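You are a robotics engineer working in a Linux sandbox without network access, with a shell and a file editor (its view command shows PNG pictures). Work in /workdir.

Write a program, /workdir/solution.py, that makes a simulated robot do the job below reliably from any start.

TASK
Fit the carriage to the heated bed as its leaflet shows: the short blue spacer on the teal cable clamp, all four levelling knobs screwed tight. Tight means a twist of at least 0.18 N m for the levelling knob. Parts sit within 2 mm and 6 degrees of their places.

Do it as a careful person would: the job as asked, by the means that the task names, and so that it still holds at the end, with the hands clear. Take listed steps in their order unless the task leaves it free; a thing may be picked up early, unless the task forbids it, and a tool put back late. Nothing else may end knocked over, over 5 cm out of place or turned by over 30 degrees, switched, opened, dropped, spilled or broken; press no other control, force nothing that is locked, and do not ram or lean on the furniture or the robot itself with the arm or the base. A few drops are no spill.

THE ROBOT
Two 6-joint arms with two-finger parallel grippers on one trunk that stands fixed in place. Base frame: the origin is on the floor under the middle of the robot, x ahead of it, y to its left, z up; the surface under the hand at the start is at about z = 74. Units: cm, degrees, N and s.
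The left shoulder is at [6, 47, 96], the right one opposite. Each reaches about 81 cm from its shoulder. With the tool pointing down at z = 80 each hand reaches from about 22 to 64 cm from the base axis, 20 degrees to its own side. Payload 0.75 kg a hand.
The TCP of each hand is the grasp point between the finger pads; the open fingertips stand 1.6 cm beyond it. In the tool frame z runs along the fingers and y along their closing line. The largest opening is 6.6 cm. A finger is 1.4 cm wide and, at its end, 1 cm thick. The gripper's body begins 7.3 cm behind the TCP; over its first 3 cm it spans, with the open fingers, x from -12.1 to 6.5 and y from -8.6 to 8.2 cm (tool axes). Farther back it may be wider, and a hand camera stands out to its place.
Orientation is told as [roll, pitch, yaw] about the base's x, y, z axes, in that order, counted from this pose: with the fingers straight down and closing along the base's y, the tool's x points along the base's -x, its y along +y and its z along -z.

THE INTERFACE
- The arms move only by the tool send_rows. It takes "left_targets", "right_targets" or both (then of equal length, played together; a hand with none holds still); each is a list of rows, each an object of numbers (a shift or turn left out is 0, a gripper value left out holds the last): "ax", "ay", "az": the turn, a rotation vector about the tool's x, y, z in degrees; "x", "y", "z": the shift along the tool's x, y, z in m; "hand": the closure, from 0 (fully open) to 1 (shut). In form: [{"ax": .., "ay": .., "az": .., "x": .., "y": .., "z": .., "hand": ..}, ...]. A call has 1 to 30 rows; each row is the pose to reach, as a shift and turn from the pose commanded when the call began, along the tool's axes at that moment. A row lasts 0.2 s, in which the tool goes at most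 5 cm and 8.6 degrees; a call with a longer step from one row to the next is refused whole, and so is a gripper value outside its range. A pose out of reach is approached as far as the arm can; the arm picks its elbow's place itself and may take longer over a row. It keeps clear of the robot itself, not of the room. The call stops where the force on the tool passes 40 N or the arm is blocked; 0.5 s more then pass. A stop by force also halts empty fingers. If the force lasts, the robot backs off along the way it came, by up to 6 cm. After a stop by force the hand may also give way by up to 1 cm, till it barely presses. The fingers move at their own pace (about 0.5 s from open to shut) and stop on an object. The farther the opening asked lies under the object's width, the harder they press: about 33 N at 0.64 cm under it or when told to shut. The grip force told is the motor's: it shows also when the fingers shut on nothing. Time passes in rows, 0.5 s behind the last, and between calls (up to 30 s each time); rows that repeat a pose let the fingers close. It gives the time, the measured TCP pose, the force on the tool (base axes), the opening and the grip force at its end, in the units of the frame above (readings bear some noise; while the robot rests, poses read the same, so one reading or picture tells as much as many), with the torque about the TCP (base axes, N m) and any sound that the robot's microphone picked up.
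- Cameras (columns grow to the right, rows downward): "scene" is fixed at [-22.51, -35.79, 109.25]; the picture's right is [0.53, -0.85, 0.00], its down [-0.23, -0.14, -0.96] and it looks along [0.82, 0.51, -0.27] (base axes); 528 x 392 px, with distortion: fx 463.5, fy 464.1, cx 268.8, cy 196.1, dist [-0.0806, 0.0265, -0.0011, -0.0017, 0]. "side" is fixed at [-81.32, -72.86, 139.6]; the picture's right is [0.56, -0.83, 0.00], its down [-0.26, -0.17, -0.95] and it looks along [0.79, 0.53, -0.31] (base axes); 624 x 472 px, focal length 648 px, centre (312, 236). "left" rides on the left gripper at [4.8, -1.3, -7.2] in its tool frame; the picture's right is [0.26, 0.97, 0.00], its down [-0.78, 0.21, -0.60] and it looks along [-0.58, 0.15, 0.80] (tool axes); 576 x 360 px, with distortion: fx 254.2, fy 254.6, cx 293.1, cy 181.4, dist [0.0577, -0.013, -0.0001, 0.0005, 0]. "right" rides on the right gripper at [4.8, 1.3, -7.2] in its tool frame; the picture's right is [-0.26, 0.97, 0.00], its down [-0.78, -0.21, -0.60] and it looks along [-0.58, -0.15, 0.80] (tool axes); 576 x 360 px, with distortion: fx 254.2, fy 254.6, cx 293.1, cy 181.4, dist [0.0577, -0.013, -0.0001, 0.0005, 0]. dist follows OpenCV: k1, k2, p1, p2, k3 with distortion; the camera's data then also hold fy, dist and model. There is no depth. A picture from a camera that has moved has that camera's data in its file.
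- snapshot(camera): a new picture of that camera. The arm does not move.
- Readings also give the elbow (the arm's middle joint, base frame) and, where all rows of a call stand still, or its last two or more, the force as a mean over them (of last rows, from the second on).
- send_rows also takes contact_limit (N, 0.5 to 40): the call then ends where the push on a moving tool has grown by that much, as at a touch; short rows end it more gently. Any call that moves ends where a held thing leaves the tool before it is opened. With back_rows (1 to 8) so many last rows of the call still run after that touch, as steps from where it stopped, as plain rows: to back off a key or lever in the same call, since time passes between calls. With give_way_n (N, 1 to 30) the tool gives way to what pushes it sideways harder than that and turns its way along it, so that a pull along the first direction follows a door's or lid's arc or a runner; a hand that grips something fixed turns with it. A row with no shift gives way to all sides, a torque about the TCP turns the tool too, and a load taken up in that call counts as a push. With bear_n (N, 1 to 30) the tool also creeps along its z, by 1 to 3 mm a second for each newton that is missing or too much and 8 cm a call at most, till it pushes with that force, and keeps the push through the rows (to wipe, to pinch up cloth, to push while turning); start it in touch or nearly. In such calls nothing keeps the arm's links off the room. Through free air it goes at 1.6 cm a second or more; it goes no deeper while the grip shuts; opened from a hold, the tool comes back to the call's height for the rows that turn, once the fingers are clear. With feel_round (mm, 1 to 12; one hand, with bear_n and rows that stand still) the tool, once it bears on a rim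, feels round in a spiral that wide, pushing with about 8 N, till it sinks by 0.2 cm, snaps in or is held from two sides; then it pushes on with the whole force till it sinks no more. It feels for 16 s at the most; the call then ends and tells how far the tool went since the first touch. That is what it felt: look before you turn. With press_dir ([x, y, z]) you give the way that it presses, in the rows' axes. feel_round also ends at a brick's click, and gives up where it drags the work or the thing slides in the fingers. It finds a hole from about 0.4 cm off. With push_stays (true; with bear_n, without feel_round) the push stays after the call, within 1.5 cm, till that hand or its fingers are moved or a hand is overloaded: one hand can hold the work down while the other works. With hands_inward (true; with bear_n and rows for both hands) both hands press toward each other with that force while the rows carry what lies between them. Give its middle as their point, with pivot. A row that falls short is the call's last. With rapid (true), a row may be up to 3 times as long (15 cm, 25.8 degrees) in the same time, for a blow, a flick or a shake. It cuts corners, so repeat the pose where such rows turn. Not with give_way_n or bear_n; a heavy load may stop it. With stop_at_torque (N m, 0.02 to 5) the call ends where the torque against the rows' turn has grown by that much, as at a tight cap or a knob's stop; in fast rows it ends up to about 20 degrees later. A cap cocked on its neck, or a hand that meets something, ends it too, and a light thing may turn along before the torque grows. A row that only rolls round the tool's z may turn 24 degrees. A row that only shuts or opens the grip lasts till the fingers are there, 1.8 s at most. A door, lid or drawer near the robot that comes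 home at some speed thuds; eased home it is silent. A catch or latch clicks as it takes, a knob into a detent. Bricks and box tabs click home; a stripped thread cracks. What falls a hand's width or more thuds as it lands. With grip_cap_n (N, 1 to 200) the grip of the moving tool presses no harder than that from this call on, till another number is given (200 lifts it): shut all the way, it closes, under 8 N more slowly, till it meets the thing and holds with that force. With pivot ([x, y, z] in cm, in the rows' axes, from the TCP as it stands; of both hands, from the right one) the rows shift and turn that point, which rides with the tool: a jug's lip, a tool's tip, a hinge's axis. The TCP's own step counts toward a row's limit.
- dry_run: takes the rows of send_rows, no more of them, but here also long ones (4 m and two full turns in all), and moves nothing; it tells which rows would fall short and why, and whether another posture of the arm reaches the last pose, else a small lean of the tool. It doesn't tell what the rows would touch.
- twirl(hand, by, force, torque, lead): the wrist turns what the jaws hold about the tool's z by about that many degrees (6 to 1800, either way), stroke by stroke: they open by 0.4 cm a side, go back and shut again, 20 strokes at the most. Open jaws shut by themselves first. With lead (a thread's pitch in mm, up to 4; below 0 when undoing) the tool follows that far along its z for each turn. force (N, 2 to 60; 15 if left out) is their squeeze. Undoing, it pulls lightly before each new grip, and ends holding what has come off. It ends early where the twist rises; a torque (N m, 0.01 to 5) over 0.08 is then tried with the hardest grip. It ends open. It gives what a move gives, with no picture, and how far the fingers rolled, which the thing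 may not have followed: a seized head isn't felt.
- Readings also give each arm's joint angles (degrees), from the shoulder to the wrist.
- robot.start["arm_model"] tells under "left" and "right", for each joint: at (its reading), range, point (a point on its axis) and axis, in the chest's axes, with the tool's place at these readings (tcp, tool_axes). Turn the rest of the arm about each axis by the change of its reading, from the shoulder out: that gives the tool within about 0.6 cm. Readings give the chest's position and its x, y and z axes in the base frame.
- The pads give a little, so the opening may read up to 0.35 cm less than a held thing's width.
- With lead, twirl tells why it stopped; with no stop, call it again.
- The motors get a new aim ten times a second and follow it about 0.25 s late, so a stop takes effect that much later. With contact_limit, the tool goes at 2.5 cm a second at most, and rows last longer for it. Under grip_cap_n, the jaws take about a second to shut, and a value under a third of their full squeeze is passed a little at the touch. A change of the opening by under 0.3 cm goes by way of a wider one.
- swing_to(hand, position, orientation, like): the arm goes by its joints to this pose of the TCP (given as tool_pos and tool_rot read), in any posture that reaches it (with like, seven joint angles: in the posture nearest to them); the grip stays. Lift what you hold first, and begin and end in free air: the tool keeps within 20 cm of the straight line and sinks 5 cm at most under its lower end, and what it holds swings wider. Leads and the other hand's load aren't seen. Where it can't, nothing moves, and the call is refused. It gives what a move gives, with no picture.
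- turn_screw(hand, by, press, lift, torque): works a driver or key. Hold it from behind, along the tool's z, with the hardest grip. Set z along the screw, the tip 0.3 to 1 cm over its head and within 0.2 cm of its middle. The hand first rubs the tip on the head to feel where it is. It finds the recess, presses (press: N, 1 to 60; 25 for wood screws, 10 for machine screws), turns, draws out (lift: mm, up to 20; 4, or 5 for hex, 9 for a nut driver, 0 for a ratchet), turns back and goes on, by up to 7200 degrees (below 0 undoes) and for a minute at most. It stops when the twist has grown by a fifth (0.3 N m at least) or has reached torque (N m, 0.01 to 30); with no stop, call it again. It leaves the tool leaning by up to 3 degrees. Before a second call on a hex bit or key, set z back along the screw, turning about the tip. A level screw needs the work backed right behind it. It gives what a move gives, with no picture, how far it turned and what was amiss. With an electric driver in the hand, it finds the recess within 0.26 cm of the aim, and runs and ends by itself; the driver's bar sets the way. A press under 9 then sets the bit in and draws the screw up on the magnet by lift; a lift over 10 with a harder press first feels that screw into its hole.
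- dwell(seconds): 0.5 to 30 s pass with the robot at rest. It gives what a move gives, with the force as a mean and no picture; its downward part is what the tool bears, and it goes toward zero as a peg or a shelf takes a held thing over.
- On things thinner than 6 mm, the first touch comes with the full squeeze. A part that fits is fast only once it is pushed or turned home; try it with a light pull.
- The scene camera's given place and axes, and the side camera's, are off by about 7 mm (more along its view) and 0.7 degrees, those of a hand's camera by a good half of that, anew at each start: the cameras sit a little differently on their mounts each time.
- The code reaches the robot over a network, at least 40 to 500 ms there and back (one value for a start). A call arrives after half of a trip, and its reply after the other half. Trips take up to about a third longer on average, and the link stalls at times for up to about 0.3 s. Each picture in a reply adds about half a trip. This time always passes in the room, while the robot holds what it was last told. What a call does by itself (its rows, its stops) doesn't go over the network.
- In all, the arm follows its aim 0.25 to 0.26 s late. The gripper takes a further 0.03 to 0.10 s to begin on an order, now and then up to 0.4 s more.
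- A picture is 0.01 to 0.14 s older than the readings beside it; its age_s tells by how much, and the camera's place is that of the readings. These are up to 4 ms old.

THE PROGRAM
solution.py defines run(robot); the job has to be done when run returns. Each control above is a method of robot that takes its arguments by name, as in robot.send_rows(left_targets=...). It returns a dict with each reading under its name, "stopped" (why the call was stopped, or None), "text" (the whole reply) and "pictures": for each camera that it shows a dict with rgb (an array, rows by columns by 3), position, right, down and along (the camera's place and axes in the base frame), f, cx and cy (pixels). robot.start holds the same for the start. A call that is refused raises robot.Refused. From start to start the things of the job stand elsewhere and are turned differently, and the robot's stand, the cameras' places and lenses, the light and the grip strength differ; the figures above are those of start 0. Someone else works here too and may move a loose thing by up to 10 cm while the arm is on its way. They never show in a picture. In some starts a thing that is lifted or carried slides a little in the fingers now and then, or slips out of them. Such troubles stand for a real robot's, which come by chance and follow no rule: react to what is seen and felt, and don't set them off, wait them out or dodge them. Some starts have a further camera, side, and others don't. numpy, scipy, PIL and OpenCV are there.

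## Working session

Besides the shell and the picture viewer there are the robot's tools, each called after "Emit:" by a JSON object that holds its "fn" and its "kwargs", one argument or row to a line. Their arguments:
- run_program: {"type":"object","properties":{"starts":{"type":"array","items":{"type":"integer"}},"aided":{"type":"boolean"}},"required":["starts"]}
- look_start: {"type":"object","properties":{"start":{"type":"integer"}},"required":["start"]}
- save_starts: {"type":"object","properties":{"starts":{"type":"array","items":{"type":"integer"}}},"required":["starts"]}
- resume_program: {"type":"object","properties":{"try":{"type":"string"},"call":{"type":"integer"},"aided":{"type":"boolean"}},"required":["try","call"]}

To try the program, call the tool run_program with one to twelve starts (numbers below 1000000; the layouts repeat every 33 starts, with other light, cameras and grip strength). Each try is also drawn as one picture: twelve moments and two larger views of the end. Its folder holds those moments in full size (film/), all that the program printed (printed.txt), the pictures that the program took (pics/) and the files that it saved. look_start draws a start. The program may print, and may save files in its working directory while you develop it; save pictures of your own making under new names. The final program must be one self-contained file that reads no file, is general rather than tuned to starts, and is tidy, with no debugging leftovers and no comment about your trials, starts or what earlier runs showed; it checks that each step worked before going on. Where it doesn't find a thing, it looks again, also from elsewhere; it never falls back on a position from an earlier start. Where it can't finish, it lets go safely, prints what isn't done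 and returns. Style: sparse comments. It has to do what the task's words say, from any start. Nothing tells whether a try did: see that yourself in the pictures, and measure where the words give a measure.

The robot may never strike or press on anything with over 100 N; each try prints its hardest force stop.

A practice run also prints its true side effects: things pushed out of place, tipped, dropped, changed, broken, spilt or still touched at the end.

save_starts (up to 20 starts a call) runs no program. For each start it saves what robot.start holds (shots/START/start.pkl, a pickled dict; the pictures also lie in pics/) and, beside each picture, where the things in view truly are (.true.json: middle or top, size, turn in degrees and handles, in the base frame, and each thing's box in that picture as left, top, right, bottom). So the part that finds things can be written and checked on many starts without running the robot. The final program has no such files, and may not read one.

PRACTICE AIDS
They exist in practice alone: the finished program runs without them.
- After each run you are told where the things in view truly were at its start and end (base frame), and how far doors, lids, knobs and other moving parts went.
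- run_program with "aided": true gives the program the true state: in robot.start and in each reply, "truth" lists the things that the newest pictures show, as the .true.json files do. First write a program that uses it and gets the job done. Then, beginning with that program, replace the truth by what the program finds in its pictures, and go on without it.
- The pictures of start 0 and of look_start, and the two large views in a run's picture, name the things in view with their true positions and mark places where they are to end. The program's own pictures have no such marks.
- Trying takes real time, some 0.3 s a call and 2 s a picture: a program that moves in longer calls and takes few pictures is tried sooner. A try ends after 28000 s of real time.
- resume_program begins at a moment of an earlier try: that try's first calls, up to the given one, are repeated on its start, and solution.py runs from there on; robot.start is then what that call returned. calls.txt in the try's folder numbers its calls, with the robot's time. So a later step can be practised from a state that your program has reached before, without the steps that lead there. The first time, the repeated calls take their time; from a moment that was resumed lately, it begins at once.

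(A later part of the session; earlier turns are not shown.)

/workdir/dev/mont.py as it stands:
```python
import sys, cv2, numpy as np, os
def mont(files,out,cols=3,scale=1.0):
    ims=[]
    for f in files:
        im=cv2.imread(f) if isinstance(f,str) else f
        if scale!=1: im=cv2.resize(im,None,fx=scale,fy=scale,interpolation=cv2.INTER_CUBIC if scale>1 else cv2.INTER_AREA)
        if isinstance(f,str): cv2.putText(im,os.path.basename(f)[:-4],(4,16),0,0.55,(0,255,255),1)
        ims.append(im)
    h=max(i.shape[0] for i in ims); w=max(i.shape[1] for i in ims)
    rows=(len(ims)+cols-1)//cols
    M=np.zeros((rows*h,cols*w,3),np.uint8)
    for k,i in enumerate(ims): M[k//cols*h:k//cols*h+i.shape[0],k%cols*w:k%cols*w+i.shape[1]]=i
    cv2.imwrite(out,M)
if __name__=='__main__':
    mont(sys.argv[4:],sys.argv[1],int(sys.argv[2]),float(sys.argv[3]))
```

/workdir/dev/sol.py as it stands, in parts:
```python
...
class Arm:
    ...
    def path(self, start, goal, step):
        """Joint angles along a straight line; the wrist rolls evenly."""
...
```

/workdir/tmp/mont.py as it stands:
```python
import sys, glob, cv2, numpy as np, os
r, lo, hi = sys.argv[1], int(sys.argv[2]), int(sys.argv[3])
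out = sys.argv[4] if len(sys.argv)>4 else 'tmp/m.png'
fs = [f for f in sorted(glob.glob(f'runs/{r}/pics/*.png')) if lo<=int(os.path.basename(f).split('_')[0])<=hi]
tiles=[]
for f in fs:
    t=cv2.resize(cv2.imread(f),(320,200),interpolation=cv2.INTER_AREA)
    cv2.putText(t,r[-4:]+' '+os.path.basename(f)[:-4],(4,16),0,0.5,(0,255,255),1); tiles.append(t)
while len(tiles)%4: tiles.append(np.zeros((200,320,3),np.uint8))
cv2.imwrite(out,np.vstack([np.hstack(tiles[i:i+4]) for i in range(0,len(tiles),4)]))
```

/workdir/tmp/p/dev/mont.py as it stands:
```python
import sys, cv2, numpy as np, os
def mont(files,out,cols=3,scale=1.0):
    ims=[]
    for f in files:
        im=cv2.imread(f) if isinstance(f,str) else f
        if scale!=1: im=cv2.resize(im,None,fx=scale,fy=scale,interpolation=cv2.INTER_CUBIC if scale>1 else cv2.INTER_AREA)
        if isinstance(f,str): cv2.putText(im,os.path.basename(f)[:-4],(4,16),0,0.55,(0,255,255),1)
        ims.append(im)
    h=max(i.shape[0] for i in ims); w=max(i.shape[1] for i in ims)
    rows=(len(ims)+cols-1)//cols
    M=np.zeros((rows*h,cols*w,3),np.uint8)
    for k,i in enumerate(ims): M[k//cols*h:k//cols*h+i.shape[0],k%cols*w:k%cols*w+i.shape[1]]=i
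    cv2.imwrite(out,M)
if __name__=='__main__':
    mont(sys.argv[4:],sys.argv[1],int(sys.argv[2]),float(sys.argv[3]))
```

Emit:
{"fn": "run_program", "kwargs": {
  "starts": [6024,6036,6009,6015],
  "aided": true
}}

```text
start 6024: the program ran to its end; ended at 293 s after 165 calls; force stops 0; side effects: none; picture: runs/056_start6024/film.png
truly, at the start (base frame, cm): tall spacer middle [52.5, 29.7, 75.7], turned -167.0 degrees; tall spacer middle [66.2, 27.1, 74.9], turned -129.0 degrees; tall spacer middle [30.9, 24.3, 74.9], turned 71.0 degrees; short spacer middle [40.6, 21.4, 75.4], turned -66.0 degrees; bed carriage middle [45.8, -29.5, 76.4], turned 32.0 degrees; levelling knob middle [34.9, 16.8, 75.5], turned 27.0 degrees; levelling knob middle [47.2, 31.1, 75.5], turned 177.0 degrees; levelling knob middle [46.8, 19.8, 75.5], turned 39.0 degrees; levelling knob middle [60.4, 5.7, 75.5], turned -126.0 degrees; heated bed middle [46.9, 0.5, 76.5], turned -90.0 degrees; heated bed kit board middle [49.0, 0.5, 74.9], turned -90.0 degrees
truly, at the end (base frame, cm): tall spacer middle [40.5, -6.7, 76.2], turned -102.0 degrees; tall spacer middle [52.5, -6.7, 76.2], turned 91.0 degrees; tall spacer middle [40.5, 7.7, 76.2], turned 152.0 degrees; short spacer middle [40.6, 21.4, 75.4], turned -66.0 degrees; bed carriage middle [45.8, -29.5, 76.4], turned 32.0 degrees; levelling knob middle [34.9, 16.8, 75.5], turned 27.0 degrees; levelling knob middle [47.2, 31.1, 75.5], turned 177.0 degrees; levelling knob middle [46.8, 19.8, 75.5], turned 39.0 degrees; levelling knob middle [60.4, 5.7, 75.5], turned -126.0 degrees; heated bed middle [46.9, 0.5, 76.5], turned -90.0 degrees
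Trying again: the tall spacer is no longer there.
The carriage is fitted and all four knobs are tight.

start 6036: the program ran to its end; ended at 310 s after 149 calls; force stops 0; side effects: none; picture: runs/056_start6036/film.png
truly, at the start (base frame, cm): tall spacer middle [55.2, -4.6, 75.7], turned -150.0 degrees; tall spacer middle [47.1, 23.6, 75.7], turned 2.0 degrees; tall spacer middle [58.6, 2.8, 75.7], turned -93.0 degrees; short spacer middle [55.5, 7.2, 75.4], turned -10.0 degrees; bed carriage middle [44.5, -21.0, 76.7], turned 136.0 degrees; levelling knob middle [27.2, 0.3, 75.2], turned -132.0 degrees; levelling knob middle [52.3, 36.1, 75.5], turned -62.0 degrees; levelling knob middle [45.7, 18.8, 75.5], turned 25.0 degrees; levelling knob middle [42.1, 32.4, 75.5], turned -104.0 degrees; heated bed middle [41.9, 5.5, 76.5], turned -90.0 degrees; heated bed kit board middle [44.0, 5.5, 74.9], turned -90.0 degrees
truly, at the end (base frame, cm): tall spacer middle [47.6, -1.7, 76.2], turned 176.0 degrees; tall spacer middle [35.5, 12.7, 76.2], turned -158.0 degrees; tall spacer middle [35.5, -1.7, 76.2], turned -178.0 degrees; short spacer middle [55.5, 7.2, 75.4], turned -10.0 degrees; bed carriage middle [44.5, -21.0, 76.7], turned 136.0 degrees; levelling knob middle [27.2, 0.3, 75.2], turned -132.0 degrees; levelling knob middle [52.3, 36.1, 75.5], turned -62.0 degrees; levelling knob middle [45.7, 18.8, 75.5], turned 25.0 degrees; levelling knob middle [42.1, 32.4, 75.5], turned -104.0 degrees; heated bed middle [41.9, 5.5, 76.5], turned -90.0 degrees; heated bed kit board middle [44.0, 5.5, 74.9], turned -90.0 degrees
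Trying again: what looked like a tall spacer isn't one.
The carriage is fitted and all four knobs are tight.

start 6009: the program ran to its end; ended at 228 s after 131 calls; force stops 0; side effects: none; picture: runs/056_start6009/film.png
truly, at the start (base frame, cm): tall spacer middle [43.5, 26.0, 75.7], turned 142.0 degrees; tall spacer middle [56.5, 6.3, 75.7], turned 132.0 degrees; tall spacer middle [56.5, -1.4, 75.7], turned -109.0 degrees; short spacer middle [52.0, 31.3, 75.4], turned 50.0 degrees; bed carriage middle [35.0, -18.4, 76.6], turned -115.0 degrees; levelling knob middle [59.7, 28.6, 75.5], turned -76.0 degrees; levelling knob middle [27.1, 22.6, 74.9], turned -120.0 degrees; levelling knob middle [54.6, 22.4, 75.5], turned 168.0 degrees; levelling knob middle [33.5, 22.2, 75.5], turned -11.0 degrees; heated bed middle [41.9, 5.5, 76.5], turned -90.0 degrees; heated bed kit board middle [44.0, 5.5, 74.9], turned -90.0 degrees
truly, at the end (base frame, cm): tall spacer middle [35.5, 12.7, 76.2], turned -19.0 degrees; tall spacer middle [35.5, -1.7, 76.2], turned 47.0 degrees; tall spacer middle [47.5, -1.7, 76.2], turned -154.0 degrees; short spacer middle [52.0, 31.3, 75.4], turned 50.0 degrees; bed carriage middle [35.0, -18.4, 76.6], turned -115.0 degrees; levelling knob middle [59.7, 28.6, 75.5], turned -76.0 degrees; levelling knob middle [27.1, 22.6, 74.9], turned -120.0 degrees; levelling knob middle [54.6, 22.4, 75.5], turned 168.0 degrees; levelling knob middle [33.5, 22.2, 75.5], turned -11.0 degrees; heated bed middle [41.9, 5.5, 76.5], turned -90.0 degrees; heated bed kit board middle [44.0, 5.5, 74.9], turned -90.0 degrees
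The carriage is fitted and all four knobs are tight.

start 6015: the program ran to its end; ended at 252 s after 136 calls; force stops 0; side effects: none; picture: runs/056_start6015/film.png
truly, at the start (base frame, cm): tall spacer middle [34.7, 11.7, 75.7], turned 169.0 degrees; tall spacer middle [54.4, 5.5, 75.7], turned 27.0 degrees; tall spacer middle [52.2, 18.6, 75.7], turned -179.0 degrees; bed carriage middle [40.6, -24.7, 76.8], turned 21.0 degrees; levelling knob middle [55.2, 31.4, 75.5], turned 31.0 degrees; levelling knob middle [46.8, 25.8, 75.5], turned -92.0 degrees; levelling knob middle [36.6, 33.3, 75.5], turned 127.0 degrees; levelling knob middle [67.2, 26.9, 74.8], turned -172.0 degrees; heated bed middle [41.9, 0.5, 76.5], turned -90.0 degrees; heated bed kit board middle [44.0, 0.5, 74.9], turned -90.0 degrees
truly, at the end (base frame, cm): tall spacer middle [35.5, 7.7, 76.2], turned -16.0 degrees; tall spacer middle [47.5, -6.7, 76.2], turned -8.0 degrees; tall spacer middle [35.5, -6.7, 76.2], turned 51.0 degrees; short spacer middle [26.5, 33.6, 74.6], turned -177.0 degrees; bed carriage middle [40.6, -24.7, 76.8], turned 21.0 degrees; levelling knob middle [55.2, 31.4, 75.5], turned 30.0 degrees; levelling knob middle [46.8, 25.8, 75.5], turned -92.0 degrees; levelling knob middle [36.6, 33.3, 75.5], turned 127.0 degrees; levelling knob middle [67.2, 26.9, 74.8], turned -172.0 degrees; heated bed middle [41.9, 0.5, 76.5], turned -90.0 degrees; heated bed kit board middle [44.0, 0.5, 74.9], turned -90.0 degrees
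The carriage is fitted and all four knobs are tight.
```

```bash
cd /workdir; cp tmp/final_055.py solution.py; for d in runs/056_*; do echo == $d; grep -E "NEW|GONE|TROUBLE|CHECKP|calibrated" $d/notes.txt | cut -c1-170; done
```

```text
== runs/056_start6009
  13   21 NEW [15.26 -0.15  0.21] [454.18 168.91] 39.61 TRUE [56.5, 6.3, 75.7] y132 t0 left [44.58 17.58 92.97]
  15   25 NEW [15.29 -8.07  0.22] [297.27 309.48] 33.35 TRUE [56.5, -1.4, 75.7] y-109 t0 left [31.94 13.56 91.1 ]
  30   51 NEW [ 3.72 21.03  0.1 ] [436.46 310.61] 51.98 TRUE [43.5, 26.0, 75.7] y142 t0 right [33.58 -5.49 91.1 ]
  32   54 NEW [ 2.21 20.44  0.2 ] [223.93 146.63] 32.06 TRUE [43.5, 26.0, 75.7] y142 t0 left [ 29.89  36.42 101.89]
  32   54 NEW [15.47 -7.    0.2 ] [213.41 231.77] 38.63 TRUE [56.5, -1.4, 75.7] y-109 t0 left [ 29.85   1.74 102.24]
  32   54 NEW [15.52  0.85  0.2 ] [267.3  243.59] 38.75 TRUE [56.5, 6.3, 75.7] y132 t0 left [ 29.85   1.74 102.24]
  32   54 calibrated <[41.68  5.2  74.94] z[0. 0. 1.] y-0> [-1.81  0.43 -0.16  4.87 -0.24 -0.67] [-0.59  0.76 -0.4   3.04  0.42  1.3 ] TRUE [41.9, 5.5, 76.5] y-90 t0
  49   79 CHECKPOINT tall spacer
  75  129 CHECKPOINT tall spacer
 102  177 CHECKPOINT tall spacer
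== runs/056_start6015
  13   21 NEW [-7.09 10.94  0.19] [144.38  71.95] 22.28 TRUE [34.7, 11.7, 75.7] y169 t0 left [45.84 13.87 94.46]
  13   21 NEW [13.06  4.58  0.19] [432.96 116.32] 22.71 TRUE [54.4, 5.5, 75.7] y27 t0 left [45.84 13.87 94.46]
  15   26 NEW [11.04 17.97  0.27] [553.36 168.02] 42.18 TRUE [52.2, 18.6, 75.7] y-179 t0 left [32.71  9.83 92.03]
  32   59 NEW [-6.78 10.93  0.2 ] [63.23 85.98] 53.13 TRUE [34.7, 11.7, 75.7] y169 t0 left [ 29.54  37.16 103.1 ]
  32   59 NEW [11.06 17.82  0.2 ] [188.85 207.29] 40.77 TRUE [52.2, 18.6, 75.7] y-179 t0 left [ 29.54  37.16 103.1 ]
  32   59 NEW [13.3   5.02  0.2 ] [273.79 218.64] 38.06 TRUE [54.4, 5.5, 75.7] y27 t0 left [ 29.42   2.02 103.41]
  32   59 calibrated <[41.89  0.4  75.4 ] z[0. 0. 1.] y0> [-0.56  0.07 -0.53  1.47  0.11 -2.41] [-0.34 -0.06 -0.32  1.45 -0.41  3.33] TRUE [41.9, 0.5, 76.5] y-90 t0
  49   86 CHECKPOINT tall spacer
  77  139 CHECKPOINT tall spacer
 106  196 CHECKPOINT tall spacer
== runs/056_start6024
  17   29 NEW [18.91 26.3   0.37] [373.15 326.77] 62.70 TRUE [66.2, 27.1, 74.9] y-129 t0 left [32.99 -3.16 94.2 ]
  32   55 NEW [-15.17  23.32   0.25] [421.65 318.24] 45.59 TRUE [30.9, 24.3, 74.9] y71 t0 right [ 48.74 -14.11  93.95]
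  32   55 NEW [-15.73  23.99   0.2 ] [149.78  25.92] 30.32 TRUE [30.9, 24.3, 74.9] y71 t0 left [ 29.46  37.21 103.4 ]
  32   55 NEW [ 6.28 29.25  0.2 ] [252.92 205.14] 36.84 TRUE [52.5, 29.7, 75.7] y-167 t0 left [ 29.46  37.21 103.4 ]
  32   55 NEW [19.26 26.98  0.2 ] [253.23 263.52] 46.58 TRUE [66.2, 27.1, 74.9] y-129 t0 left [ 29.46  37.21 103.4 ]
  32   55 GONE [19.26 26.98  0.2 ] [365.64 272.86] 46.58 TRUE [66.2, 27.1, 74.9] y-129 t0 left
  32   55 NEW [19.08 26.67  0.2 ] [520.39 180.79] 44.16 TRUE [66.2, 27.1, 74.9] y-129 t0 left [ 33.38  13.6  102.74]
  32   55 NEW [ 0.34 21.49  0.2 ] [312.1  254.07] 44.37 TRUE [52.5, 29.7, 75.7] y-167 t0 right [ 44.47 -12.55 103.35]
  32   55 GONE [ 0.34 21.49  0.2 ] [307.75 313.73] 44.37 TRUE [52.5, 29.7, 75.7] y-167 t0 right
  32   55 calibrated <[46.5   0.68 75.63] z[0. 0. 1.] y1> [-0.15  0.05 -0.65 -0.52  1.94 -0.07] [-0.62 -0.43 -0.12  1.09 -0.28 -2.02] TRUE [46.9, 0.5, 76.5] y-90 t0
  41   70 NEW [-17.97  39.86   0.17] [380.32  32.16] 25.54 TRUE [30.9, 24.3, 74.9] y71 t0 left [ 23.75  34.46 100.14]
  41   70 GONE [19.08 26.67  0.2 ] [323.11 293.78] 44.16 TRUE [66.2, 27.1, 74.9] y-129 t0 left
  43   72 NEW [19.   26.91  0.17] [261.33 253.62] 39.06 TRUE [66.2, 27.1, 74.9] y-129 t0 left [35.63 34.78 99.91]
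  49   80 CHECKPOINT tall spacer
  75  127 CHECKPOINT tall spacer
 104  179 CHECKPOINT tall spacer
 107  185 GONE [-17.97  39.86   0.17] [280.17 124.12] 25.54 TRUE [40.5, 7.7, 76.2] y152 t0 left
 109  189 TROUBLE the tall spacer is no longer there
 114  197 CHECKPOINT tall spacer
== runs/056_start6036
  13   24 NEW [17.81 -2.61  0.2 ] [470.08 197.79] 43.42 TRUE [58.6, 2.8, 75.7] y-93 t0 left [45.52 21.07 93.67]
  15   28 NEW [ 5.94 18.1   0.26] [530.64 132.84] 24.64 TRUE [47.1, 23.6, 75.7] y2 t0 left [32.5  15.73 92.16]
  15   28 NEW [ 14.95 -10.76   0.26] [267.16 307.83] 35.33 TRUE [55.2, -4.6, 75.7] y-150 t0 left [32.5  15.73 92.16]
  32   62 NEW [14.81 -9.69  0.14] [113.41  53.3 ] 21.47 TRUE [55.2, -4.6, 75.7] y-150 t0 right [44.67 -8.44 93.66]
  32   62 GONE [16.61 -9.    0.27] [84.68 61.97] 35.33 TRUE [55.2, -4.6, 75.7] y-150 t0 right
  32   62 NEW [ 5.96 18.01  0.2 ] [198.3  186.16] 50.52 TRUE [47.1, 23.6, 75.7] y2 t0 left [ 29.41  37.79 102.51]
  32   62 NEW [ 14.22 -10.27   0.2 ] [203.08 197.97] 38.76 TRUE [55.2, -4.6, 75.7] y-150 t0 left [ 28.47   1.58 102.26]
  32   62 NEW [17.55 -2.72  0.2 ] [254.24 217.82] 40.72 TRUE [58.6, 2.8, 75.7] y-93 t0 left [ 28.47   1.58 102.26]
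  32   62 calibrated <[41.44  5.63 75.14] z[ 0. -0.  1.] y-0> [ 1.71  0.42 -0.16 -4.95  0.14 -3.01] [ 0.33  0.26 -0.23 -0.63  0.46 -1.24] TRUE [41.9, 5.5, 76.5] y-90 t0
  41   80 NEW [-17.81  39.91   0.22] [388.29  38.86] 25.73 TRUE [47.1, 23.6, 75.7] y2 t0 left [18.42 38.87 99.66]
  49   93 CHECKPOINT tall spacer
  75  151 CHECKPOINT tall spacer
  79  161 TROUBLE what looked like a tall spacer isn't one
  84  170 CHECKPOINT tall spacer
 114  233 CHECKPOINT tall spacer
```

```bash
cd /workdir; python3 tmp/mont.py 055_start6015 195 250 tmp/m1.png; python3 tmp/mont.py 055_start6021 170 225 tmp/m2.png; cmp solution.py tmp/final_055.py && echo same
```

```text
same
```

View /workdir/tmp/m1.png

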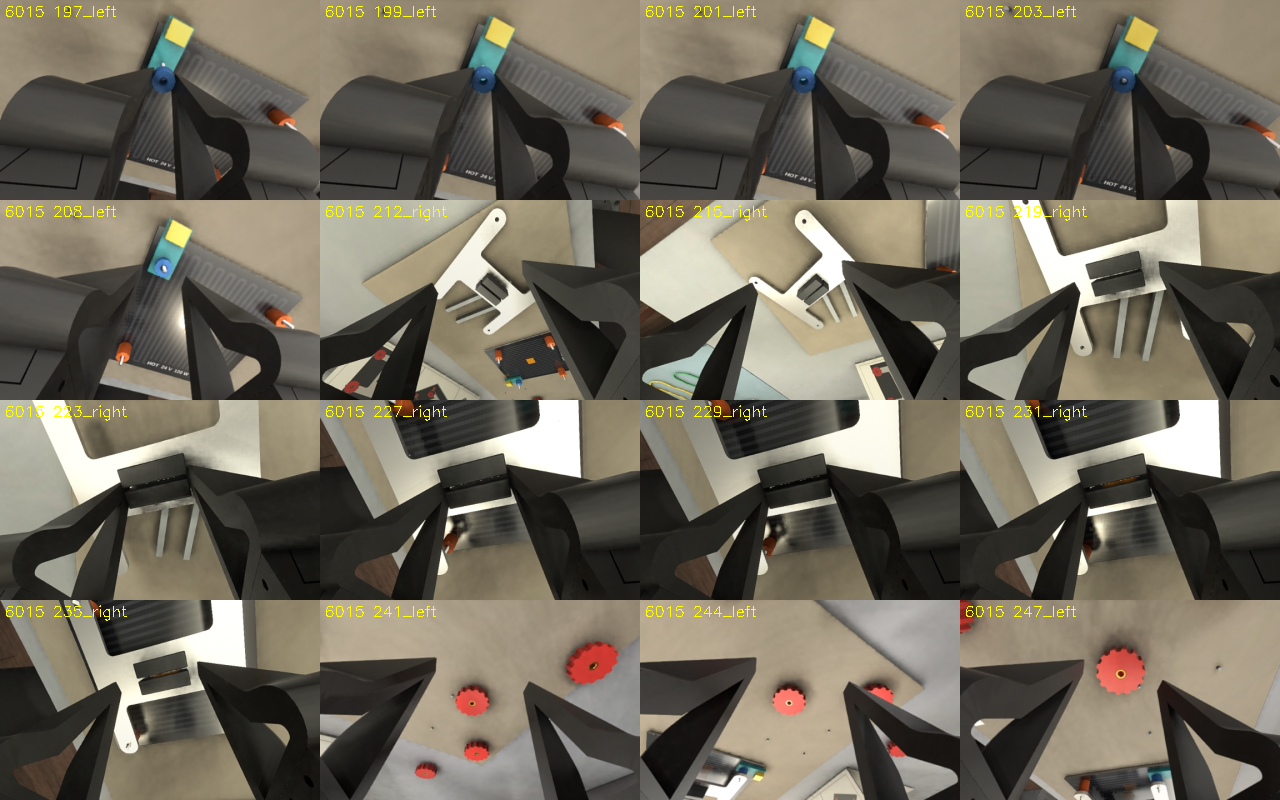

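View /workdir/tmp/m2.png

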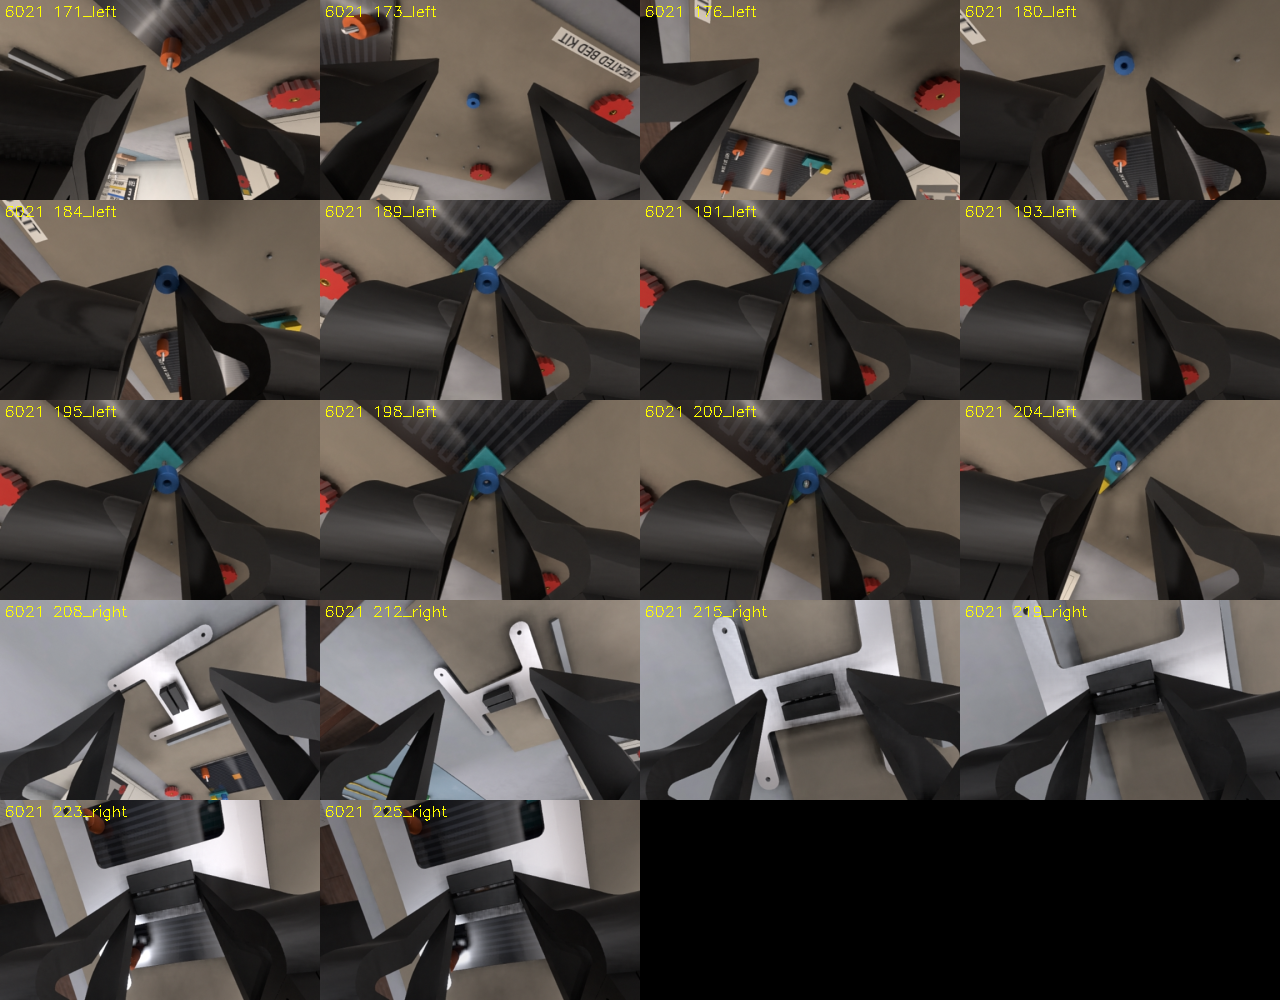

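Emit:
{"fn": "run_program", "kwargs": {
  "starts": [6041,6043,6044,6046,6047,6049,6050,6052,6053,6055,6056,6058]
}}

```text
start 6041: the program ran to its end; ended at 1890 s after 829 calls; force stops 0; side effects: none; picture: runs/057_start6041/film.png
truly, at the start (base frame, cm): tall spacer middle [36.5, 12.9, 74.9], turned 86.0 degrees; tall spacer middle [68.4, 27.8, 75.7], turned -97.0 degrees; tall spacer middle [58.3, 28.7, 75.7], turned 100.0 degrees; short spacer middle [64.5, -8.6, 75.4], turned -47.0 degrees; bed carriage middle [53.5, -25.4, 76.8], turned 14.0 degrees; levelling knob middle [47.7, 13.2, 75.5], turned -108.0 degrees; levelling knob middle [38.8, 20.5, 75.5], turned -86.0 degrees; levelling knob middle [46.5, 32.2, 75.5], turned 146.0 degrees; levelling knob middle [64.4, 32.4, 75.5], turned 178.0 degrees; heated bed middle [51.9, 0.5, 76.5], turned -90.0 degrees; heated bed kit board middle [54.0, 0.5, 74.9], turned -90.0 degrees
truly, at the end (base frame, cm): tall spacer middle [45.6, 7.6, 76.2], turned 154.0 degrees; tall spacer middle [57.3, -7.1, 76.2], turned -159.0 degrees; tall spacer middle [45.2, -6.9, 76.2], turned 88.0 degrees; short spacer middle [57.5, 7.4, 76.5], turned 9.0 degrees; bed carriage middle [51.4, 0.2, 78.2], turned 89.0 degrees; levelling knob middle [45.2, -6.8, 78.2], turned 105.0 degrees; levelling knob middle [57.2, -7.1, 78.2], turned -74.0 degrees; levelling knob middle [45.6, 7.6, 78.2], turned -71.0 degrees; levelling knob middle [57.6, 7.3, 78.2], turned 81.0 degrees
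Trying again: the short spacer can't be brought to the bed.
The carriage is fitted and all four knobs are tight.

start 6043: the program ran to its end; ended at 1572 s after 757 calls; force stops 0; side effects: none; picture: runs/057_start6043/film.png
truly, at the start (base frame, cm): tall spacer middle [59.4, 10.8, 75.7], turned -153.0 degrees; tall spacer middle [60.3, 36.4, 75.7], turned -41.0 degrees; tall spacer middle [31.0, 13.9, 74.8], turned -90.0 degrees; short spacer middle [38.4, 38.9, 75.4], turned -71.0 degrees; bed carriage middle [44.0, -18.2, 76.9], turned -17.0 degrees; levelling knob middle [32.4, 35.3, 75.3], turned 114.0 degrees; levelling knob middle [32.2, 26.9, 75.2], turned 100.0 degrees; levelling knob middle [53.9, 28.4, 75.5], turned -108.0 degrees; levelling knob middle [44.3, 22.1, 75.5], turned -71.0 degrees; heated bed middle [46.9, 5.5, 76.5], turned -90.0 degrees; heated bed kit board middle [49.0, 5.5, 74.9], turned -90.0 degrees
truly, at the end (base frame, cm): tall spacer middle [41.1, -1.4, 76.2], turned -80.0 degrees; tall spacer middle [53.1, -1.5, 76.2], turned -108.0 degrees; tall spacer middle [41.3, 13.1, 76.2], turned -168.0 degrees; bed carriage middle [47.2, 5.8, 78.2], turned -91.0 degrees; levelling knob middle [53.1, -1.5, 78.2], turned -122.0 degrees; levelling knob middle [41.1, -1.3, 78.2], turned 119.0 degrees; levelling knob middle [53.3, 12.9, 78.2], turned -12.0 degrees; levelling knob middle [41.3, 13.1, 78.2], turned 75.0 degrees; heated bed middle [47.6, 5.8, 76.5], turned -91.0 degrees; heated bed kit board middle [49.1, 5.4, 74.9], turned -90.0 degrees
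Trying again: the tall spacer is no longer there.
The carriage is fitted and all four knobs are tight.

start 6044: the program ran to its end; ended at 1546 s after 719 calls; force stops 0; side effects: none; picture: runs/057_start6044/film.png
truly, at the start (base frame, cm): tall spacer middle [50.7, 37.9, 75.7], turned -139.0 degrees; tall spacer middle [35.8, 24.0, 75.7], turned 172.0 degrees; tall spacer middle [53.7, -8.6, 75.7], turned -168.0 degrees; short spacer middle [46.0, 35.3, 75.4], turned -28.0 degrees; bed carriage middle [33.9, -18.9, 76.5], turned -76.0 degrees; levelling knob middle [28.8, 21.5, 75.5], turned 18.0 degrees; levelling knob middle [55.5, 10.4, 75.5], turned 72.0 degrees; levelling knob middle [38.1, 37.7, 75.5], turned 41.0 degrees; levelling knob middle [64.9, 32.6, 74.8], turned -81.0 degrees; heated bed middle [41.9, 5.5, 76.5], turned -90.0 degrees; heated bed kit board middle [44.0, 5.5, 74.9], turned -90.0 degrees
truly, at the end (base frame, cm): tall spacer middle [36.1, -1.3, 76.2], turned 12.0 degrees; tall spacer middle [36.2, 13.1, 76.2], turned 10.0 degrees; tall spacer middle [48.1, -1.4, 76.2], turned 167.0 degrees; short spacer middle [48.1, 13.1, 76.5], turned 125.0 degrees; bed carriage middle [42.1, 5.9, 78.2], turned -90.0 degrees; levelling knob middle [48.1, 13.1, 78.2], turned 48.0 degrees; levelling knob middle [36.1, -1.3, 78.2], turned -23.0 degrees; levelling knob middle [36.1, 13.1, 78.2], turned -169.0 degrees; levelling knob middle [48.1, -1.3, 78.2], turned -160.0 degrees; heated bed middle [42.5, 5.9, 76.5], turned -90.0 degrees; heated bed kit board middle [44.2, 5.4, 74.9], turned -90.0 degrees
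Trying again: the levelling knob is no longer there.
The carriage is fitted and all four knobs are tight.

start 6046: the program ran to its end; ended at 1743 s after 724 calls; force stops 0; side effects: none; picture: runs/057_start6046/film.png
truly, at the start (base frame, cm): tall spacer middle [48.2, 29.0, 75.7], turned -141.0 degrees; tall spacer middle [39.5, 34.3, 75.7], turned -125.0 degrees; tall spacer middle [58.1, 8.5, 75.7], turned -60.0 degrees; short spacer middle [54.2, 10.0, 75.4], turned 114.0 degrees; bed carriage middle [39.2, -21.1, 76.9], turned -101.0 degrees; levelling knob middle [31.7, 31.2, 75.5], turned 163.0 degrees; levelling knob middle [37.8, 23.9, 75.5], turned -111.0 degrees; levelling knob middle [59.8, 17.6, 75.5], turned 100.0 degrees; levelling knob middle [55.1, 28.3, 75.5], turned -177.0 degrees; heated bed middle [41.9, 0.5, 76.5], turned -90.0 degrees; heated bed kit board middle [44.0, 0.5, 74.9], turned -90.0 degrees; heated bed leaflet middle [73.7, -0.2, 87.3], turned -89.0 degrees
truly, at the end (base frame, cm): tall spacer middle [36.7, 7.1, 76.2], turned 63.0 degrees; tall spacer middle [49.0, -7.0, 76.2], turned -105.0 degrees; tall spacer middle [37.0, -7.4, 76.2], turned -57.0 degrees; short spacer middle [48.7, 7.4, 76.5], turned 162.0 degrees; bed carriage middle [42.9, 0.0, 78.2], turned 91.0 degrees; levelling knob middle [48.6, 7.4, 78.2], turned -91.0 degrees; levelling knob middle [36.6, 7.1, 78.2], turned 38.0 degrees; levelling knob middle [49.0, -7.0, 78.2], turned 139.0 degrees; levelling knob middle [37.0, -7.3, 78.2], turned -71.0 degrees; heated bed middle [43.2, 0.1, 76.5], turned -89.0 degrees; heated bed kit board middle [44.2, 0.5, 74.9], turned -90.0 degrees
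Trying again: the tall spacer is no longer there.
The carriage is fitted and all four knobs are tight.

start 6047: the program ran to its end; ended at 1415 s after 656 calls; force stops 0; side effects: none; picture: runs/057_start6047/film.png
truly, at the start (base frame, cm): tall spacer middle [53.5, 14.8, 75.7], turned 131.0 degrees; tall spacer middle [26.1, 19.5, 74.9], turned 45.0 degrees; tall spacer middle [56.8, 31.2, 75.7], turned 39.0 degrees; short spacer middle [46.1, 20.9, 75.4], turned 13.0 degrees; bed carriage middle [38.6, -26.1, 76.7], turned -158.0 degrees; levelling knob middle [34.8, 20.2, 75.5], turned -151.0 degrees; levelling knob middle [50.3, 30.9, 75.5], turned -73.0 degrees; levelling knob middle [70.1, 23.7, 74.8], turned -10.0 degrees; levelling knob middle [41.9, 13.4, 75.5], turned -178.0 degrees; heated bed middle [41.9, 0.5, 76.5], turned -90.0 degrees; heated bed kit board middle [44.0, 0.5, 74.9], turned -90.0 degrees; heated bed leaflet middle [73.2, -1.7, 87.3], turned -93.0 degrees
truly, at the end (base frame, cm): tall spacer middle [36.3, -7.6, 76.2], turned 140.0 degrees; tall spacer middle [36.5, 6.8, 76.2], turned 139.0 degrees; tall spacer middle [48.3, -7.8, 76.2], turned 49.0 degrees; short spacer middle [48.5, 6.6, 76.5], turned -67.0 degrees; bed carriage middle [42.5, -0.6, 78.2], turned 89.0 degrees; levelling knob middle [48.6, 6.6, 78.2], turned -39.0 degrees; levelling knob middle [36.3, -7.6, 78.2], turned 22.0 degrees; levelling knob middle [48.3, -7.8, 78.2], turned 46.0 degrees; levelling knob middle [36.6, 6.8, 78.2], turned -30.0 degrees; heated bed middle [42.8, -0.5, 76.5], turned -91.0 degrees; heated bed kit board middle [44.2, 0.4, 74.9], turned -90.0 degrees
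The carriage is fitted and all four knobs are tight.

start 6049: the program ran to its end; ended at 1563 s after 672 calls; force stops 0; side effects: none; picture: runs/057_start6049/film.png
truly, at the start (base frame, cm): tall spacer middle [33.1, 40.2, 75.7], turned 146.0 degrees; tall spacer middle [26.6, 42.4, 74.8], turned 88.0 degrees; tall spacer middle [41.0, 27.7, 75.7], turned -110.0 degrees; short spacer middle [26.2, 29.2, 74.6], turned -118.0 degrees; bed carriage middle [50.8, -13.1, 76.9], turned -14.0 degrees; levelling knob middle [41.7, 41.4, 75.5], turned -152.0 degrees; levelling knob middle [46.8, 25.7, 75.5], turned -145.0 degrees; levelling knob middle [55.3, 17.5, 75.5], turned 113.0 degrees; levelling knob middle [48.3, 39.6, 75.5], turned 172.0 degrees; heated bed middle [41.9, 10.5, 76.5], turned -90.0 degrees; heated bed kit board middle [44.0, 10.5, 74.9], turned -90.0 degrees
truly, at the end (base frame, cm): tall spacer middle [35.4, 17.3, 76.2], turned -16.0 degrees; tall spacer middle [47.7, 3.2, 76.2], turned 127.0 degrees; tall spacer middle [35.7, 3.0, 76.2], turned -139.0 degrees; short spacer middle [47.4, 17.5, 76.5], turned -92.0 degrees; bed carriage middle [41.5, 10.3, 78.2], turned 91.0 degrees; levelling knob middle [35.5, 17.3, 78.2], turned -7.0 degrees; levelling knob middle [47.5, 17.5, 78.2], turned -18.0 degrees; levelling knob middle [47.7, 3.1, 78.2], turned 167.0 degrees; levelling knob middle [35.7, 2.9, 78.2], turned -59.0 degrees; heated bed middle [42.0, 10.2, 76.5], turned -89.0 degrees; heated bed kit board middle [44.2, 10.3, 74.9], turned -90.0 degrees
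The carriage is fitted and all four knobs are tight.

start 6050: the program ran to its end; ended at 1616 s after 759 calls; force stops 0; side effects: none; picture: runs/057_start6050/film.png
truly, at the start (base frame, cm): tall spacer middle [62.5, -9.9, 75.7], turned -24.0 degrees; tall spacer middle [39.7, 32.2, 75.7], turned -64.0 degrees; tall spacer middle [31.3, -2.8, 74.9], turned -107.0 degrees; short spacer middle [46.2, 19.2, 75.4], turned -84.0 degrees; bed carriage middle [57.5, -25.9, 76.7], turned 18.0 degrees; levelling knob middle [41.8, 27.0, 75.5], turned -81.0 degrees; levelling knob middle [53.3, 14.9, 75.5], turned 164.0 degrees; levelling knob middle [54.0, 30.0, 75.5], turned 77.0 degrees; levelling knob middle [60.9, 24.0, 75.5], turned 94.0 degrees; heated bed middle [46.9, 0.5, 76.5], turned -90.0 degrees; heated bed kit board middle [49.0, 0.5, 74.9], turned -90.0 degrees
truly, at the end (base frame, cm): tall spacer middle [53.0, -6.5, 76.2], turned -52.0 degrees; tall spacer middle [41.1, -6.8, 76.2], turned -178.0 degrees; tall spacer middle [40.7, 7.7, 76.2], turned -26.0 degrees; bed carriage middle [46.9, 0.6, 78.2], turned 91.0 degrees; levelling knob middle [40.8, 7.7, 78.2], turned 76.0 degrees; levelling knob middle [41.1, -6.7, 78.2], turned -114.0 degrees; levelling knob middle [53.1, -6.5, 78.2], turned 70.0 degrees; levelling knob middle [52.8, 7.9, 78.2], turned -4.0 degrees; heated bed middle [47.3, 0.6, 76.5], turned -89.0 degrees
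Trying again: the tall spacer is no longer there.
The carriage is fitted and all four knobs are tight.

start 6052: the program ran to its end; ended at 1531 s after 687 calls; force stops 0; side effects: none; picture: runs/057_start6052/film.png
truly, at the start (base frame, cm): tall spacer middle [35.4, 21.5, 75.7], turned 13.0 degrees; tall spacer middle [54.1, 17.9, 75.7], turned 117.0 degrees; tall spacer middle [59.1, 20.0, 75.7], turned 146.0 degrees; short spacer middle [56.5, 28.0, 75.4], turned -14.0 degrees; bed carriage middle [46.0, -23.8, 76.9], turned -95.0 degrees; levelling knob middle [26.9, 12.3, 74.9], turned 142.0 degrees; levelling knob middle [47.7, 30.6, 75.5], turned -4.0 degrees; levelling knob middle [34.0, 32.5, 75.5], turned 77.0 degrees; levelling knob middle [41.7, 27.2, 75.5], turned -84.0 degrees; heated bed middle [41.9, 0.5, 76.5], turned -90.0 degrees; heated bed kit board middle [44.0, 0.5, 74.9], turned -90.0 degrees
truly, at the end (base frame, cm): tall spacer middle [36.4, 7.1, 76.2], turned -156.0 degrees; tall spacer middle [36.6, -7.3, 76.2], turned 107.0 degrees; tall spacer middle [48.6, -7.2, 76.2], turned 103.0 degrees; short spacer middle [48.4, 7.2, 76.5], turned -91.0 degrees; bed carriage middle [42.5, -0.1, 78.2], turned -90.0 degrees; levelling knob middle [36.6, -7.3, 78.2], turned 88.0 degrees; levelling knob middle [48.6, -7.2, 78.2], turned 80.0 degrees; levelling knob middle [48.5, 7.2, 78.2], turned 173.0 degrees; levelling knob middle [36.5, 7.1, 78.2], turned 65.0 degrees; heated bed middle [42.9, -0.1, 76.5], turned -90.0 degrees; heated bed kit board middle [44.2, 0.4, 74.9], turned -90.0 degrees
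Trying again: the right arm was stopped: stopped in row 6 (right hand): the held thing left the tool; the commanded pose is now the measured one.
The carriage is fitted and all four knobs are tight.

start 6053: the program ran to its end; ended at 1652 s after 673 calls; force stops 0; side effects: none; picture: runs/057_start6053/film.png
truly, at the start (base frame, cm): tall spacer middle [47.7, 35.5, 75.7], turned -57.0 degrees; tall spacer middle [36.6, 17.0, 75.7], turned -56.0 degrees; tall spacer middle [53.6, 37.0, 75.7], turned 172.0 degrees; short spacer middle [52.1, 17.4, 75.4], turned 12.0 degrees; bed carriage middle [46.8, -15.1, 76.9], turned 89.0 degrees; levelling knob middle [58.6, 24.0, 75.5], turned 12.0 degrees; levelling knob middle [38.1, 33.0, 75.5], turned 113.0 degrees; levelling knob middle [63.8, 34.9, 75.5], turned 91.0 degrees; levelling knob middle [32.4, 26.3, 75.3], turned -54.0 degrees; heated bed middle [46.9, 5.5, 76.5], turned -90.0 degrees; heated bed kit board middle [49.0, 5.5, 74.9], turned -90.0 degrees
truly, at the end (base frame, cm): tall spacer middle [40.4, -1.2, 76.2], turned 129.0 degrees; tall spacer middle [40.8, 13.2, 76.2], turned 123.0 degrees; tall spacer middle [52.4, -1.6, 76.2], turned 107.0 degrees; short spacer middle [52.7, 12.8, 76.5], turned 119.0 degrees; bed carriage middle [46.6, 5.8, 78.2], turned 89.0 degrees; levelling knob middle [40.4, -1.3, 78.2], turned 134.0 degrees; levelling knob middle [52.8, 12.8, 78.2], turned -137.0 degrees; levelling knob middle [52.4, -1.6, 78.2], turned 12.0 degrees; levelling knob middle [40.8, 13.1, 78.2], turned -14.0 degrees; heated bed middle [47.0, 5.8, 76.5], turned -91.0 degrees; heated bed kit board middle [49.2, 5.3, 74.9], turned -90.0 degrees
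The carriage is fitted and all four knobs are tight.

start 6055: the program ran to its end; ended at 1432 s after 653 calls; force stops 0; side effects: none; picture: runs/057_start6055/film.png
truly, at the start (base frame, cm): tall spacer middle [36.2, 30.0, 75.7], turned 7.0 degrees; tall spacer middle [52.4, 13.5, 75.7], turned 115.0 degrees; tall spacer middle [45.0, 17.6, 75.7], turned -156.0 degrees; short spacer middle [49.0, 20.5, 75.4], turned -174.0 degrees; bed carriage middle [49.4, -19.5, 76.9], turned 100.0 degrees; levelling knob middle [28.9, -5.0, 75.5], turned 6.0 degrees; levelling knob middle [52.3, 33.2, 75.5], turned 4.0 degrees; levelling knob middle [55.8, 23.0, 75.5], turned 166.0 degrees; levelling knob middle [28.9, 22.9, 75.5], turned 128.0 degrees; heated bed middle [41.9, 0.5, 76.5], turned -90.0 degrees; heated bed kit board middle [44.0, 0.5, 74.9], turned -90.0 degrees
truly, at the end (base frame, cm): tall spacer middle [48.5, -7.2, 76.2], turned -53.0 degrees; tall spacer middle [36.5, -7.1, 76.2], turned 63.0 degrees; tall spacer middle [36.6, 7.2, 76.2], turned 30.0 degrees; bed carriage middle [42.5, 0.1, 78.2], turned 90.0 degrees; levelling knob middle [36.4, -7.1, 78.2], turned 177.0 degrees; levelling knob middle [48.4, -7.2, 78.2], turned 92.0 degrees; levelling knob middle [48.5, 7.2, 78.2], turned -98.0 degrees; levelling knob middle [36.5, 7.3, 78.2], turned -97.0 degrees; heated bed middle [42.9, 0.0, 76.5], turned -90.0 degrees; heated bed kit board middle [44.2, 0.5, 74.9], turned -90.0 degrees
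The carriage is fitted and all four knobs are tight.

start 6056: the program ran to its end; ended at 1525 s after 695 calls; force stops 0; side effects: none; picture: runs/057_start6056/film.png
truly, at the start (base frame, cm): tall spacer middle [29.7, 11.3, 75.7], turned -51.0 degrees; tall spacer middle [45.9, 21.1, 75.7], turned -49.0 degrees; tall spacer middle [59.4, -8.8, 75.7], turned 173.0 degrees; short spacer middle [58.0, 4.9, 75.4], turned 36.0 degrees; bed carriage middle [48.7, -22.2, 76.9], turned -132.0 degrees; levelling knob middle [27.1, -2.5, 74.9], turned 50.0 degrees; levelling knob middle [56.5, 29.5, 75.5], turned 89.0 degrees; levelling knob middle [38.0, 13.7, 75.5], turned -22.0 degrees; levelling knob middle [48.3, 29.7, 75.5], turned 104.0 degrees; heated bed middle [41.9, 0.5, 76.5], turned -90.0 degrees; heated bed kit board middle [44.0, 0.5, 74.9], turned -90.0 degrees
truly, at the end (base frame, cm): tall spacer middle [36.1, 7.6, 76.2], turned 139.0 degrees; tall spacer middle [36.0, -6.8, 76.2], turned 149.0 degrees; tall spacer middle [48.1, -6.9, 76.2], turned 121.0 degrees; short spacer middle [48.1, 7.5, 76.5], turned 108.0 degrees; bed carriage middle [42.1, 0.3, 78.2], turned 90.0 degrees; levelling knob middle [36.1, -6.9, 78.2], turned 3.0 degrees; levelling knob middle [48.1, -6.9, 78.2], turned 118.0 degrees; levelling knob middle [36.1, 7.5, 78.2], turned 115.0 degrees; levelling knob middle [48.1, 7.5, 78.2], turned -148.0 degrees; heated bed middle [42.5, 0.3, 76.5], turned -90.0 degrees; heated bed kit board middle [44.2, 0.5, 74.9], turned -90.0 degrees
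The carriage is fitted and all four knobs are tight.

start 6058: the program ran to its end; ended at 1488 s after 708 calls; force stops 0; side effects: none; picture: runs/057_start6058/film.png
truly, at the start (base frame, cm): tall spacer middle [56.0, -10.1, 75.7], turned -55.0 degrees; tall spacer middle [42.5, 29.3, 75.7], turned -107.0 degrees; tall spacer middle [45.7, 19.9, 75.7], turned -87.0 degrees; short spacer middle [54.0, 19.6, 75.4], turned 20.0 degrees; bed carriage middle [51.0, -27.4, 76.6], turned 35.0 degrees; levelling knob middle [56.8, 10.5, 75.5], turned 11.0 degrees; levelling knob middle [39.1, 23.5, 75.5], turned -84.0 degrees; levelling knob middle [30.8, 33.0, 75.5], turned -135.0 degrees; levelling knob middle [56.0, 31.6, 75.5], turned 113.0 degrees; heated bed middle [41.9, 0.5, 76.5], turned -90.0 degrees; heated bed kit board middle [44.0, 0.5, 74.9], turned -90.0 degrees
truly, at the end (base frame, cm): tall spacer middle [48.2, -6.7, 76.2], turned -92.0 degrees; tall spacer middle [36.2, -6.9, 76.2], turned 129.0 degrees; tall spacer middle [36.1, 7.6, 76.2], turned 115.0 degrees; short spacer middle [48.0, 7.6, 76.5], turned 129.0 degrees; bed carriage middle [42.0, 0.4, 78.2], turned -90.0 degrees; levelling knob middle [48.2, -6.8, 78.2], turned -30.0 degrees; levelling knob middle [36.1, 7.6, 78.2], turned 58.0 degrees; levelling knob middle [48.1, 7.6, 78.2], turned 93.0 degrees; levelling knob middle [36.2, -6.8, 78.2], turned -151.0 degrees; heated bed middle [42.5, 0.4, 76.5], turned -90.0 degrees; heated bed kit board middle [44.2, 0.5, 74.9], turned -90.0 degrees
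Trying again: the tall spacer is no longer there.
The carriage is fitted and all four knobs are tight.
```

```bash
cd /workdir; cat > tmp/blue.py <<'E'
import sys,glob,cv2,numpy as np,os
tiles=[]
for r in sys.argv[1:]:
    got=[]
    for f in sorted(glob.glob(f'runs/{r}/pics/*_left.png')+glob.glob(f'runs/{r}/pics/*_right.png'),key=lambda f:int(os.path.basename(f).split('_')[0])):
        im=cv2.imread(f); h=cv2.cvtColor(im,cv2.COLOR_BGR2HSV)
        blue=np.uint8((h[...,0]>102)&(h[...,0]<120)&(h[...,1]>140)&(h[...,2]>60)); teal=np.uint8((h[...,0]>80)&(h[...,0]<98)&(h[...,1]>110)&(h[...,2]>70))
        near=blue&cv2.dilate(teal,np.ones((21,21),np.uint8))
        if near.sum()>60 and teal.sum()>150:
            y,x=np.argwhere(near).mean(0).astype(int); got.append((f,im,x,y,near.sum()))
    big=[g for g in got if g[4]>300]
    for f,im,x,y,_ in [big[-1],got[-1]]:
        p=cv2.copyMakeBorder(im,100,100,100,100,0)[y+25:y+175,x:x+200]; t=cv2.resize(p,(320,240))
        cv2.putText(t,r[-4:]+' '+os.path.basename(f)[:-4],(4,16),0,0.5,(0,255,255),1); tiles.append(t)
while len(tiles)%4: tiles.append(np.zeros((240,320,3),np.uint8))
cv2.imwrite('tmp/m1.png',np.vstack([np.hstack(tiles[i:i+4]) for i in range(0,len(tiles),4)]))
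E
python3 tmp/blue.py 057_start6043 057_start6050 057_start6055; grep -n -i "left the tool\|stopped" runs/057_start6052/calls.txt | head; sed -n 1,3p runs/057_start6052/calls.txt; cat runs/057_start6052/printed.txt
```

```text
1 0.8 s swing_to
2 1.7 s swing_to
3 5.0 s send_rows
Trying again: the right arm was stopped: stopped in row 6 (right hand): the held thing left the tool; the commanded pose is now the measured one.
The carriage is fitted and all four knobs are tight.
```

View /workdir/tmp/m1.png

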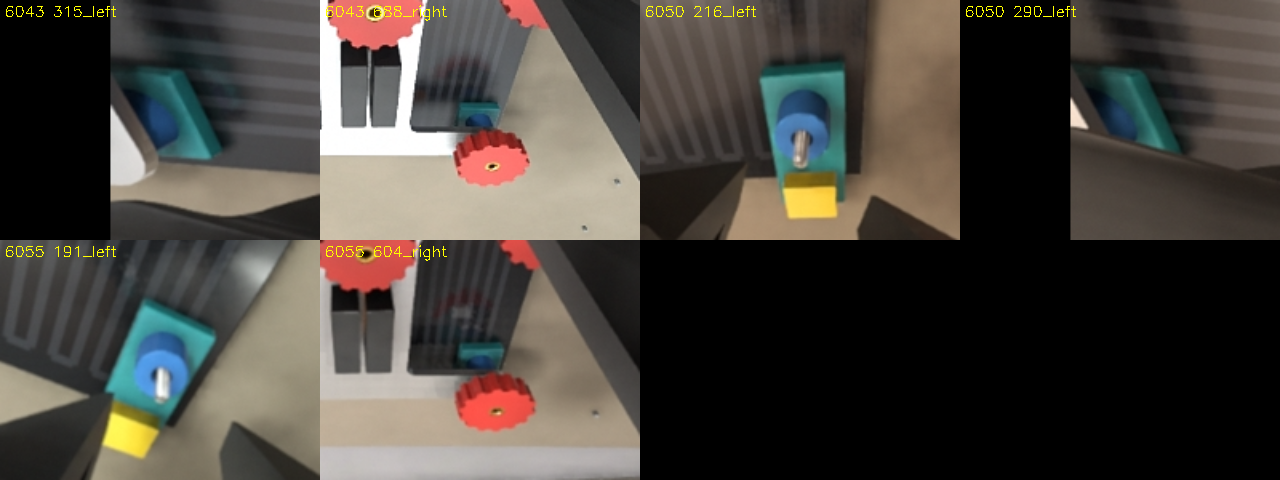

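```bash
cd /workdir; python3 - <<'E'
import glob,cv2,numpy as np,os
fs=sorted(glob.glob('runs/057_start6052/pics/*_right.png'),key=lambda f:int(os.path.basename(f).split('_')[0]))
print([int(os.path.basename(f).split('_')[0]) for f in fs])
fs=[f for f in fs if 100<int(os.path.basename(f).split('_')[0])<300][:30]
T=[]
for f in fs:
    t=cv2.resize(cv2.imread(f),(256,160),interpolation=cv2.INTER_AREA); cv2.putText(t,os.path.basename(f)[:-4],(4,16),0,0.5,(0,255,255),1); T.append(t)
while len(T)%5: T.append(np.zeros_like(T[0]))
cv2.imwrite('tmp/m1.png',np.vstack([np.hstack(T[i:i+5]) for i in range(0,len(T),5)]))
E
```

```text
[0, 26, 28, 31, 33, 36, 38, 41, 43, 46, 48, 196, 200, 203, 214, 216, 219, 222, 225, 230, 233, 235, 237, 240, 242, 246, 506, 509, 512, 517, 521, 523, 525, 527, 529, 535, 546, 556, 567, 577, 588, 599, 612, 641, 644, 647, 652, 656, 658, 660, 662, 668, 678, 689, 699, 709, 720, 731, 743, 744]
```

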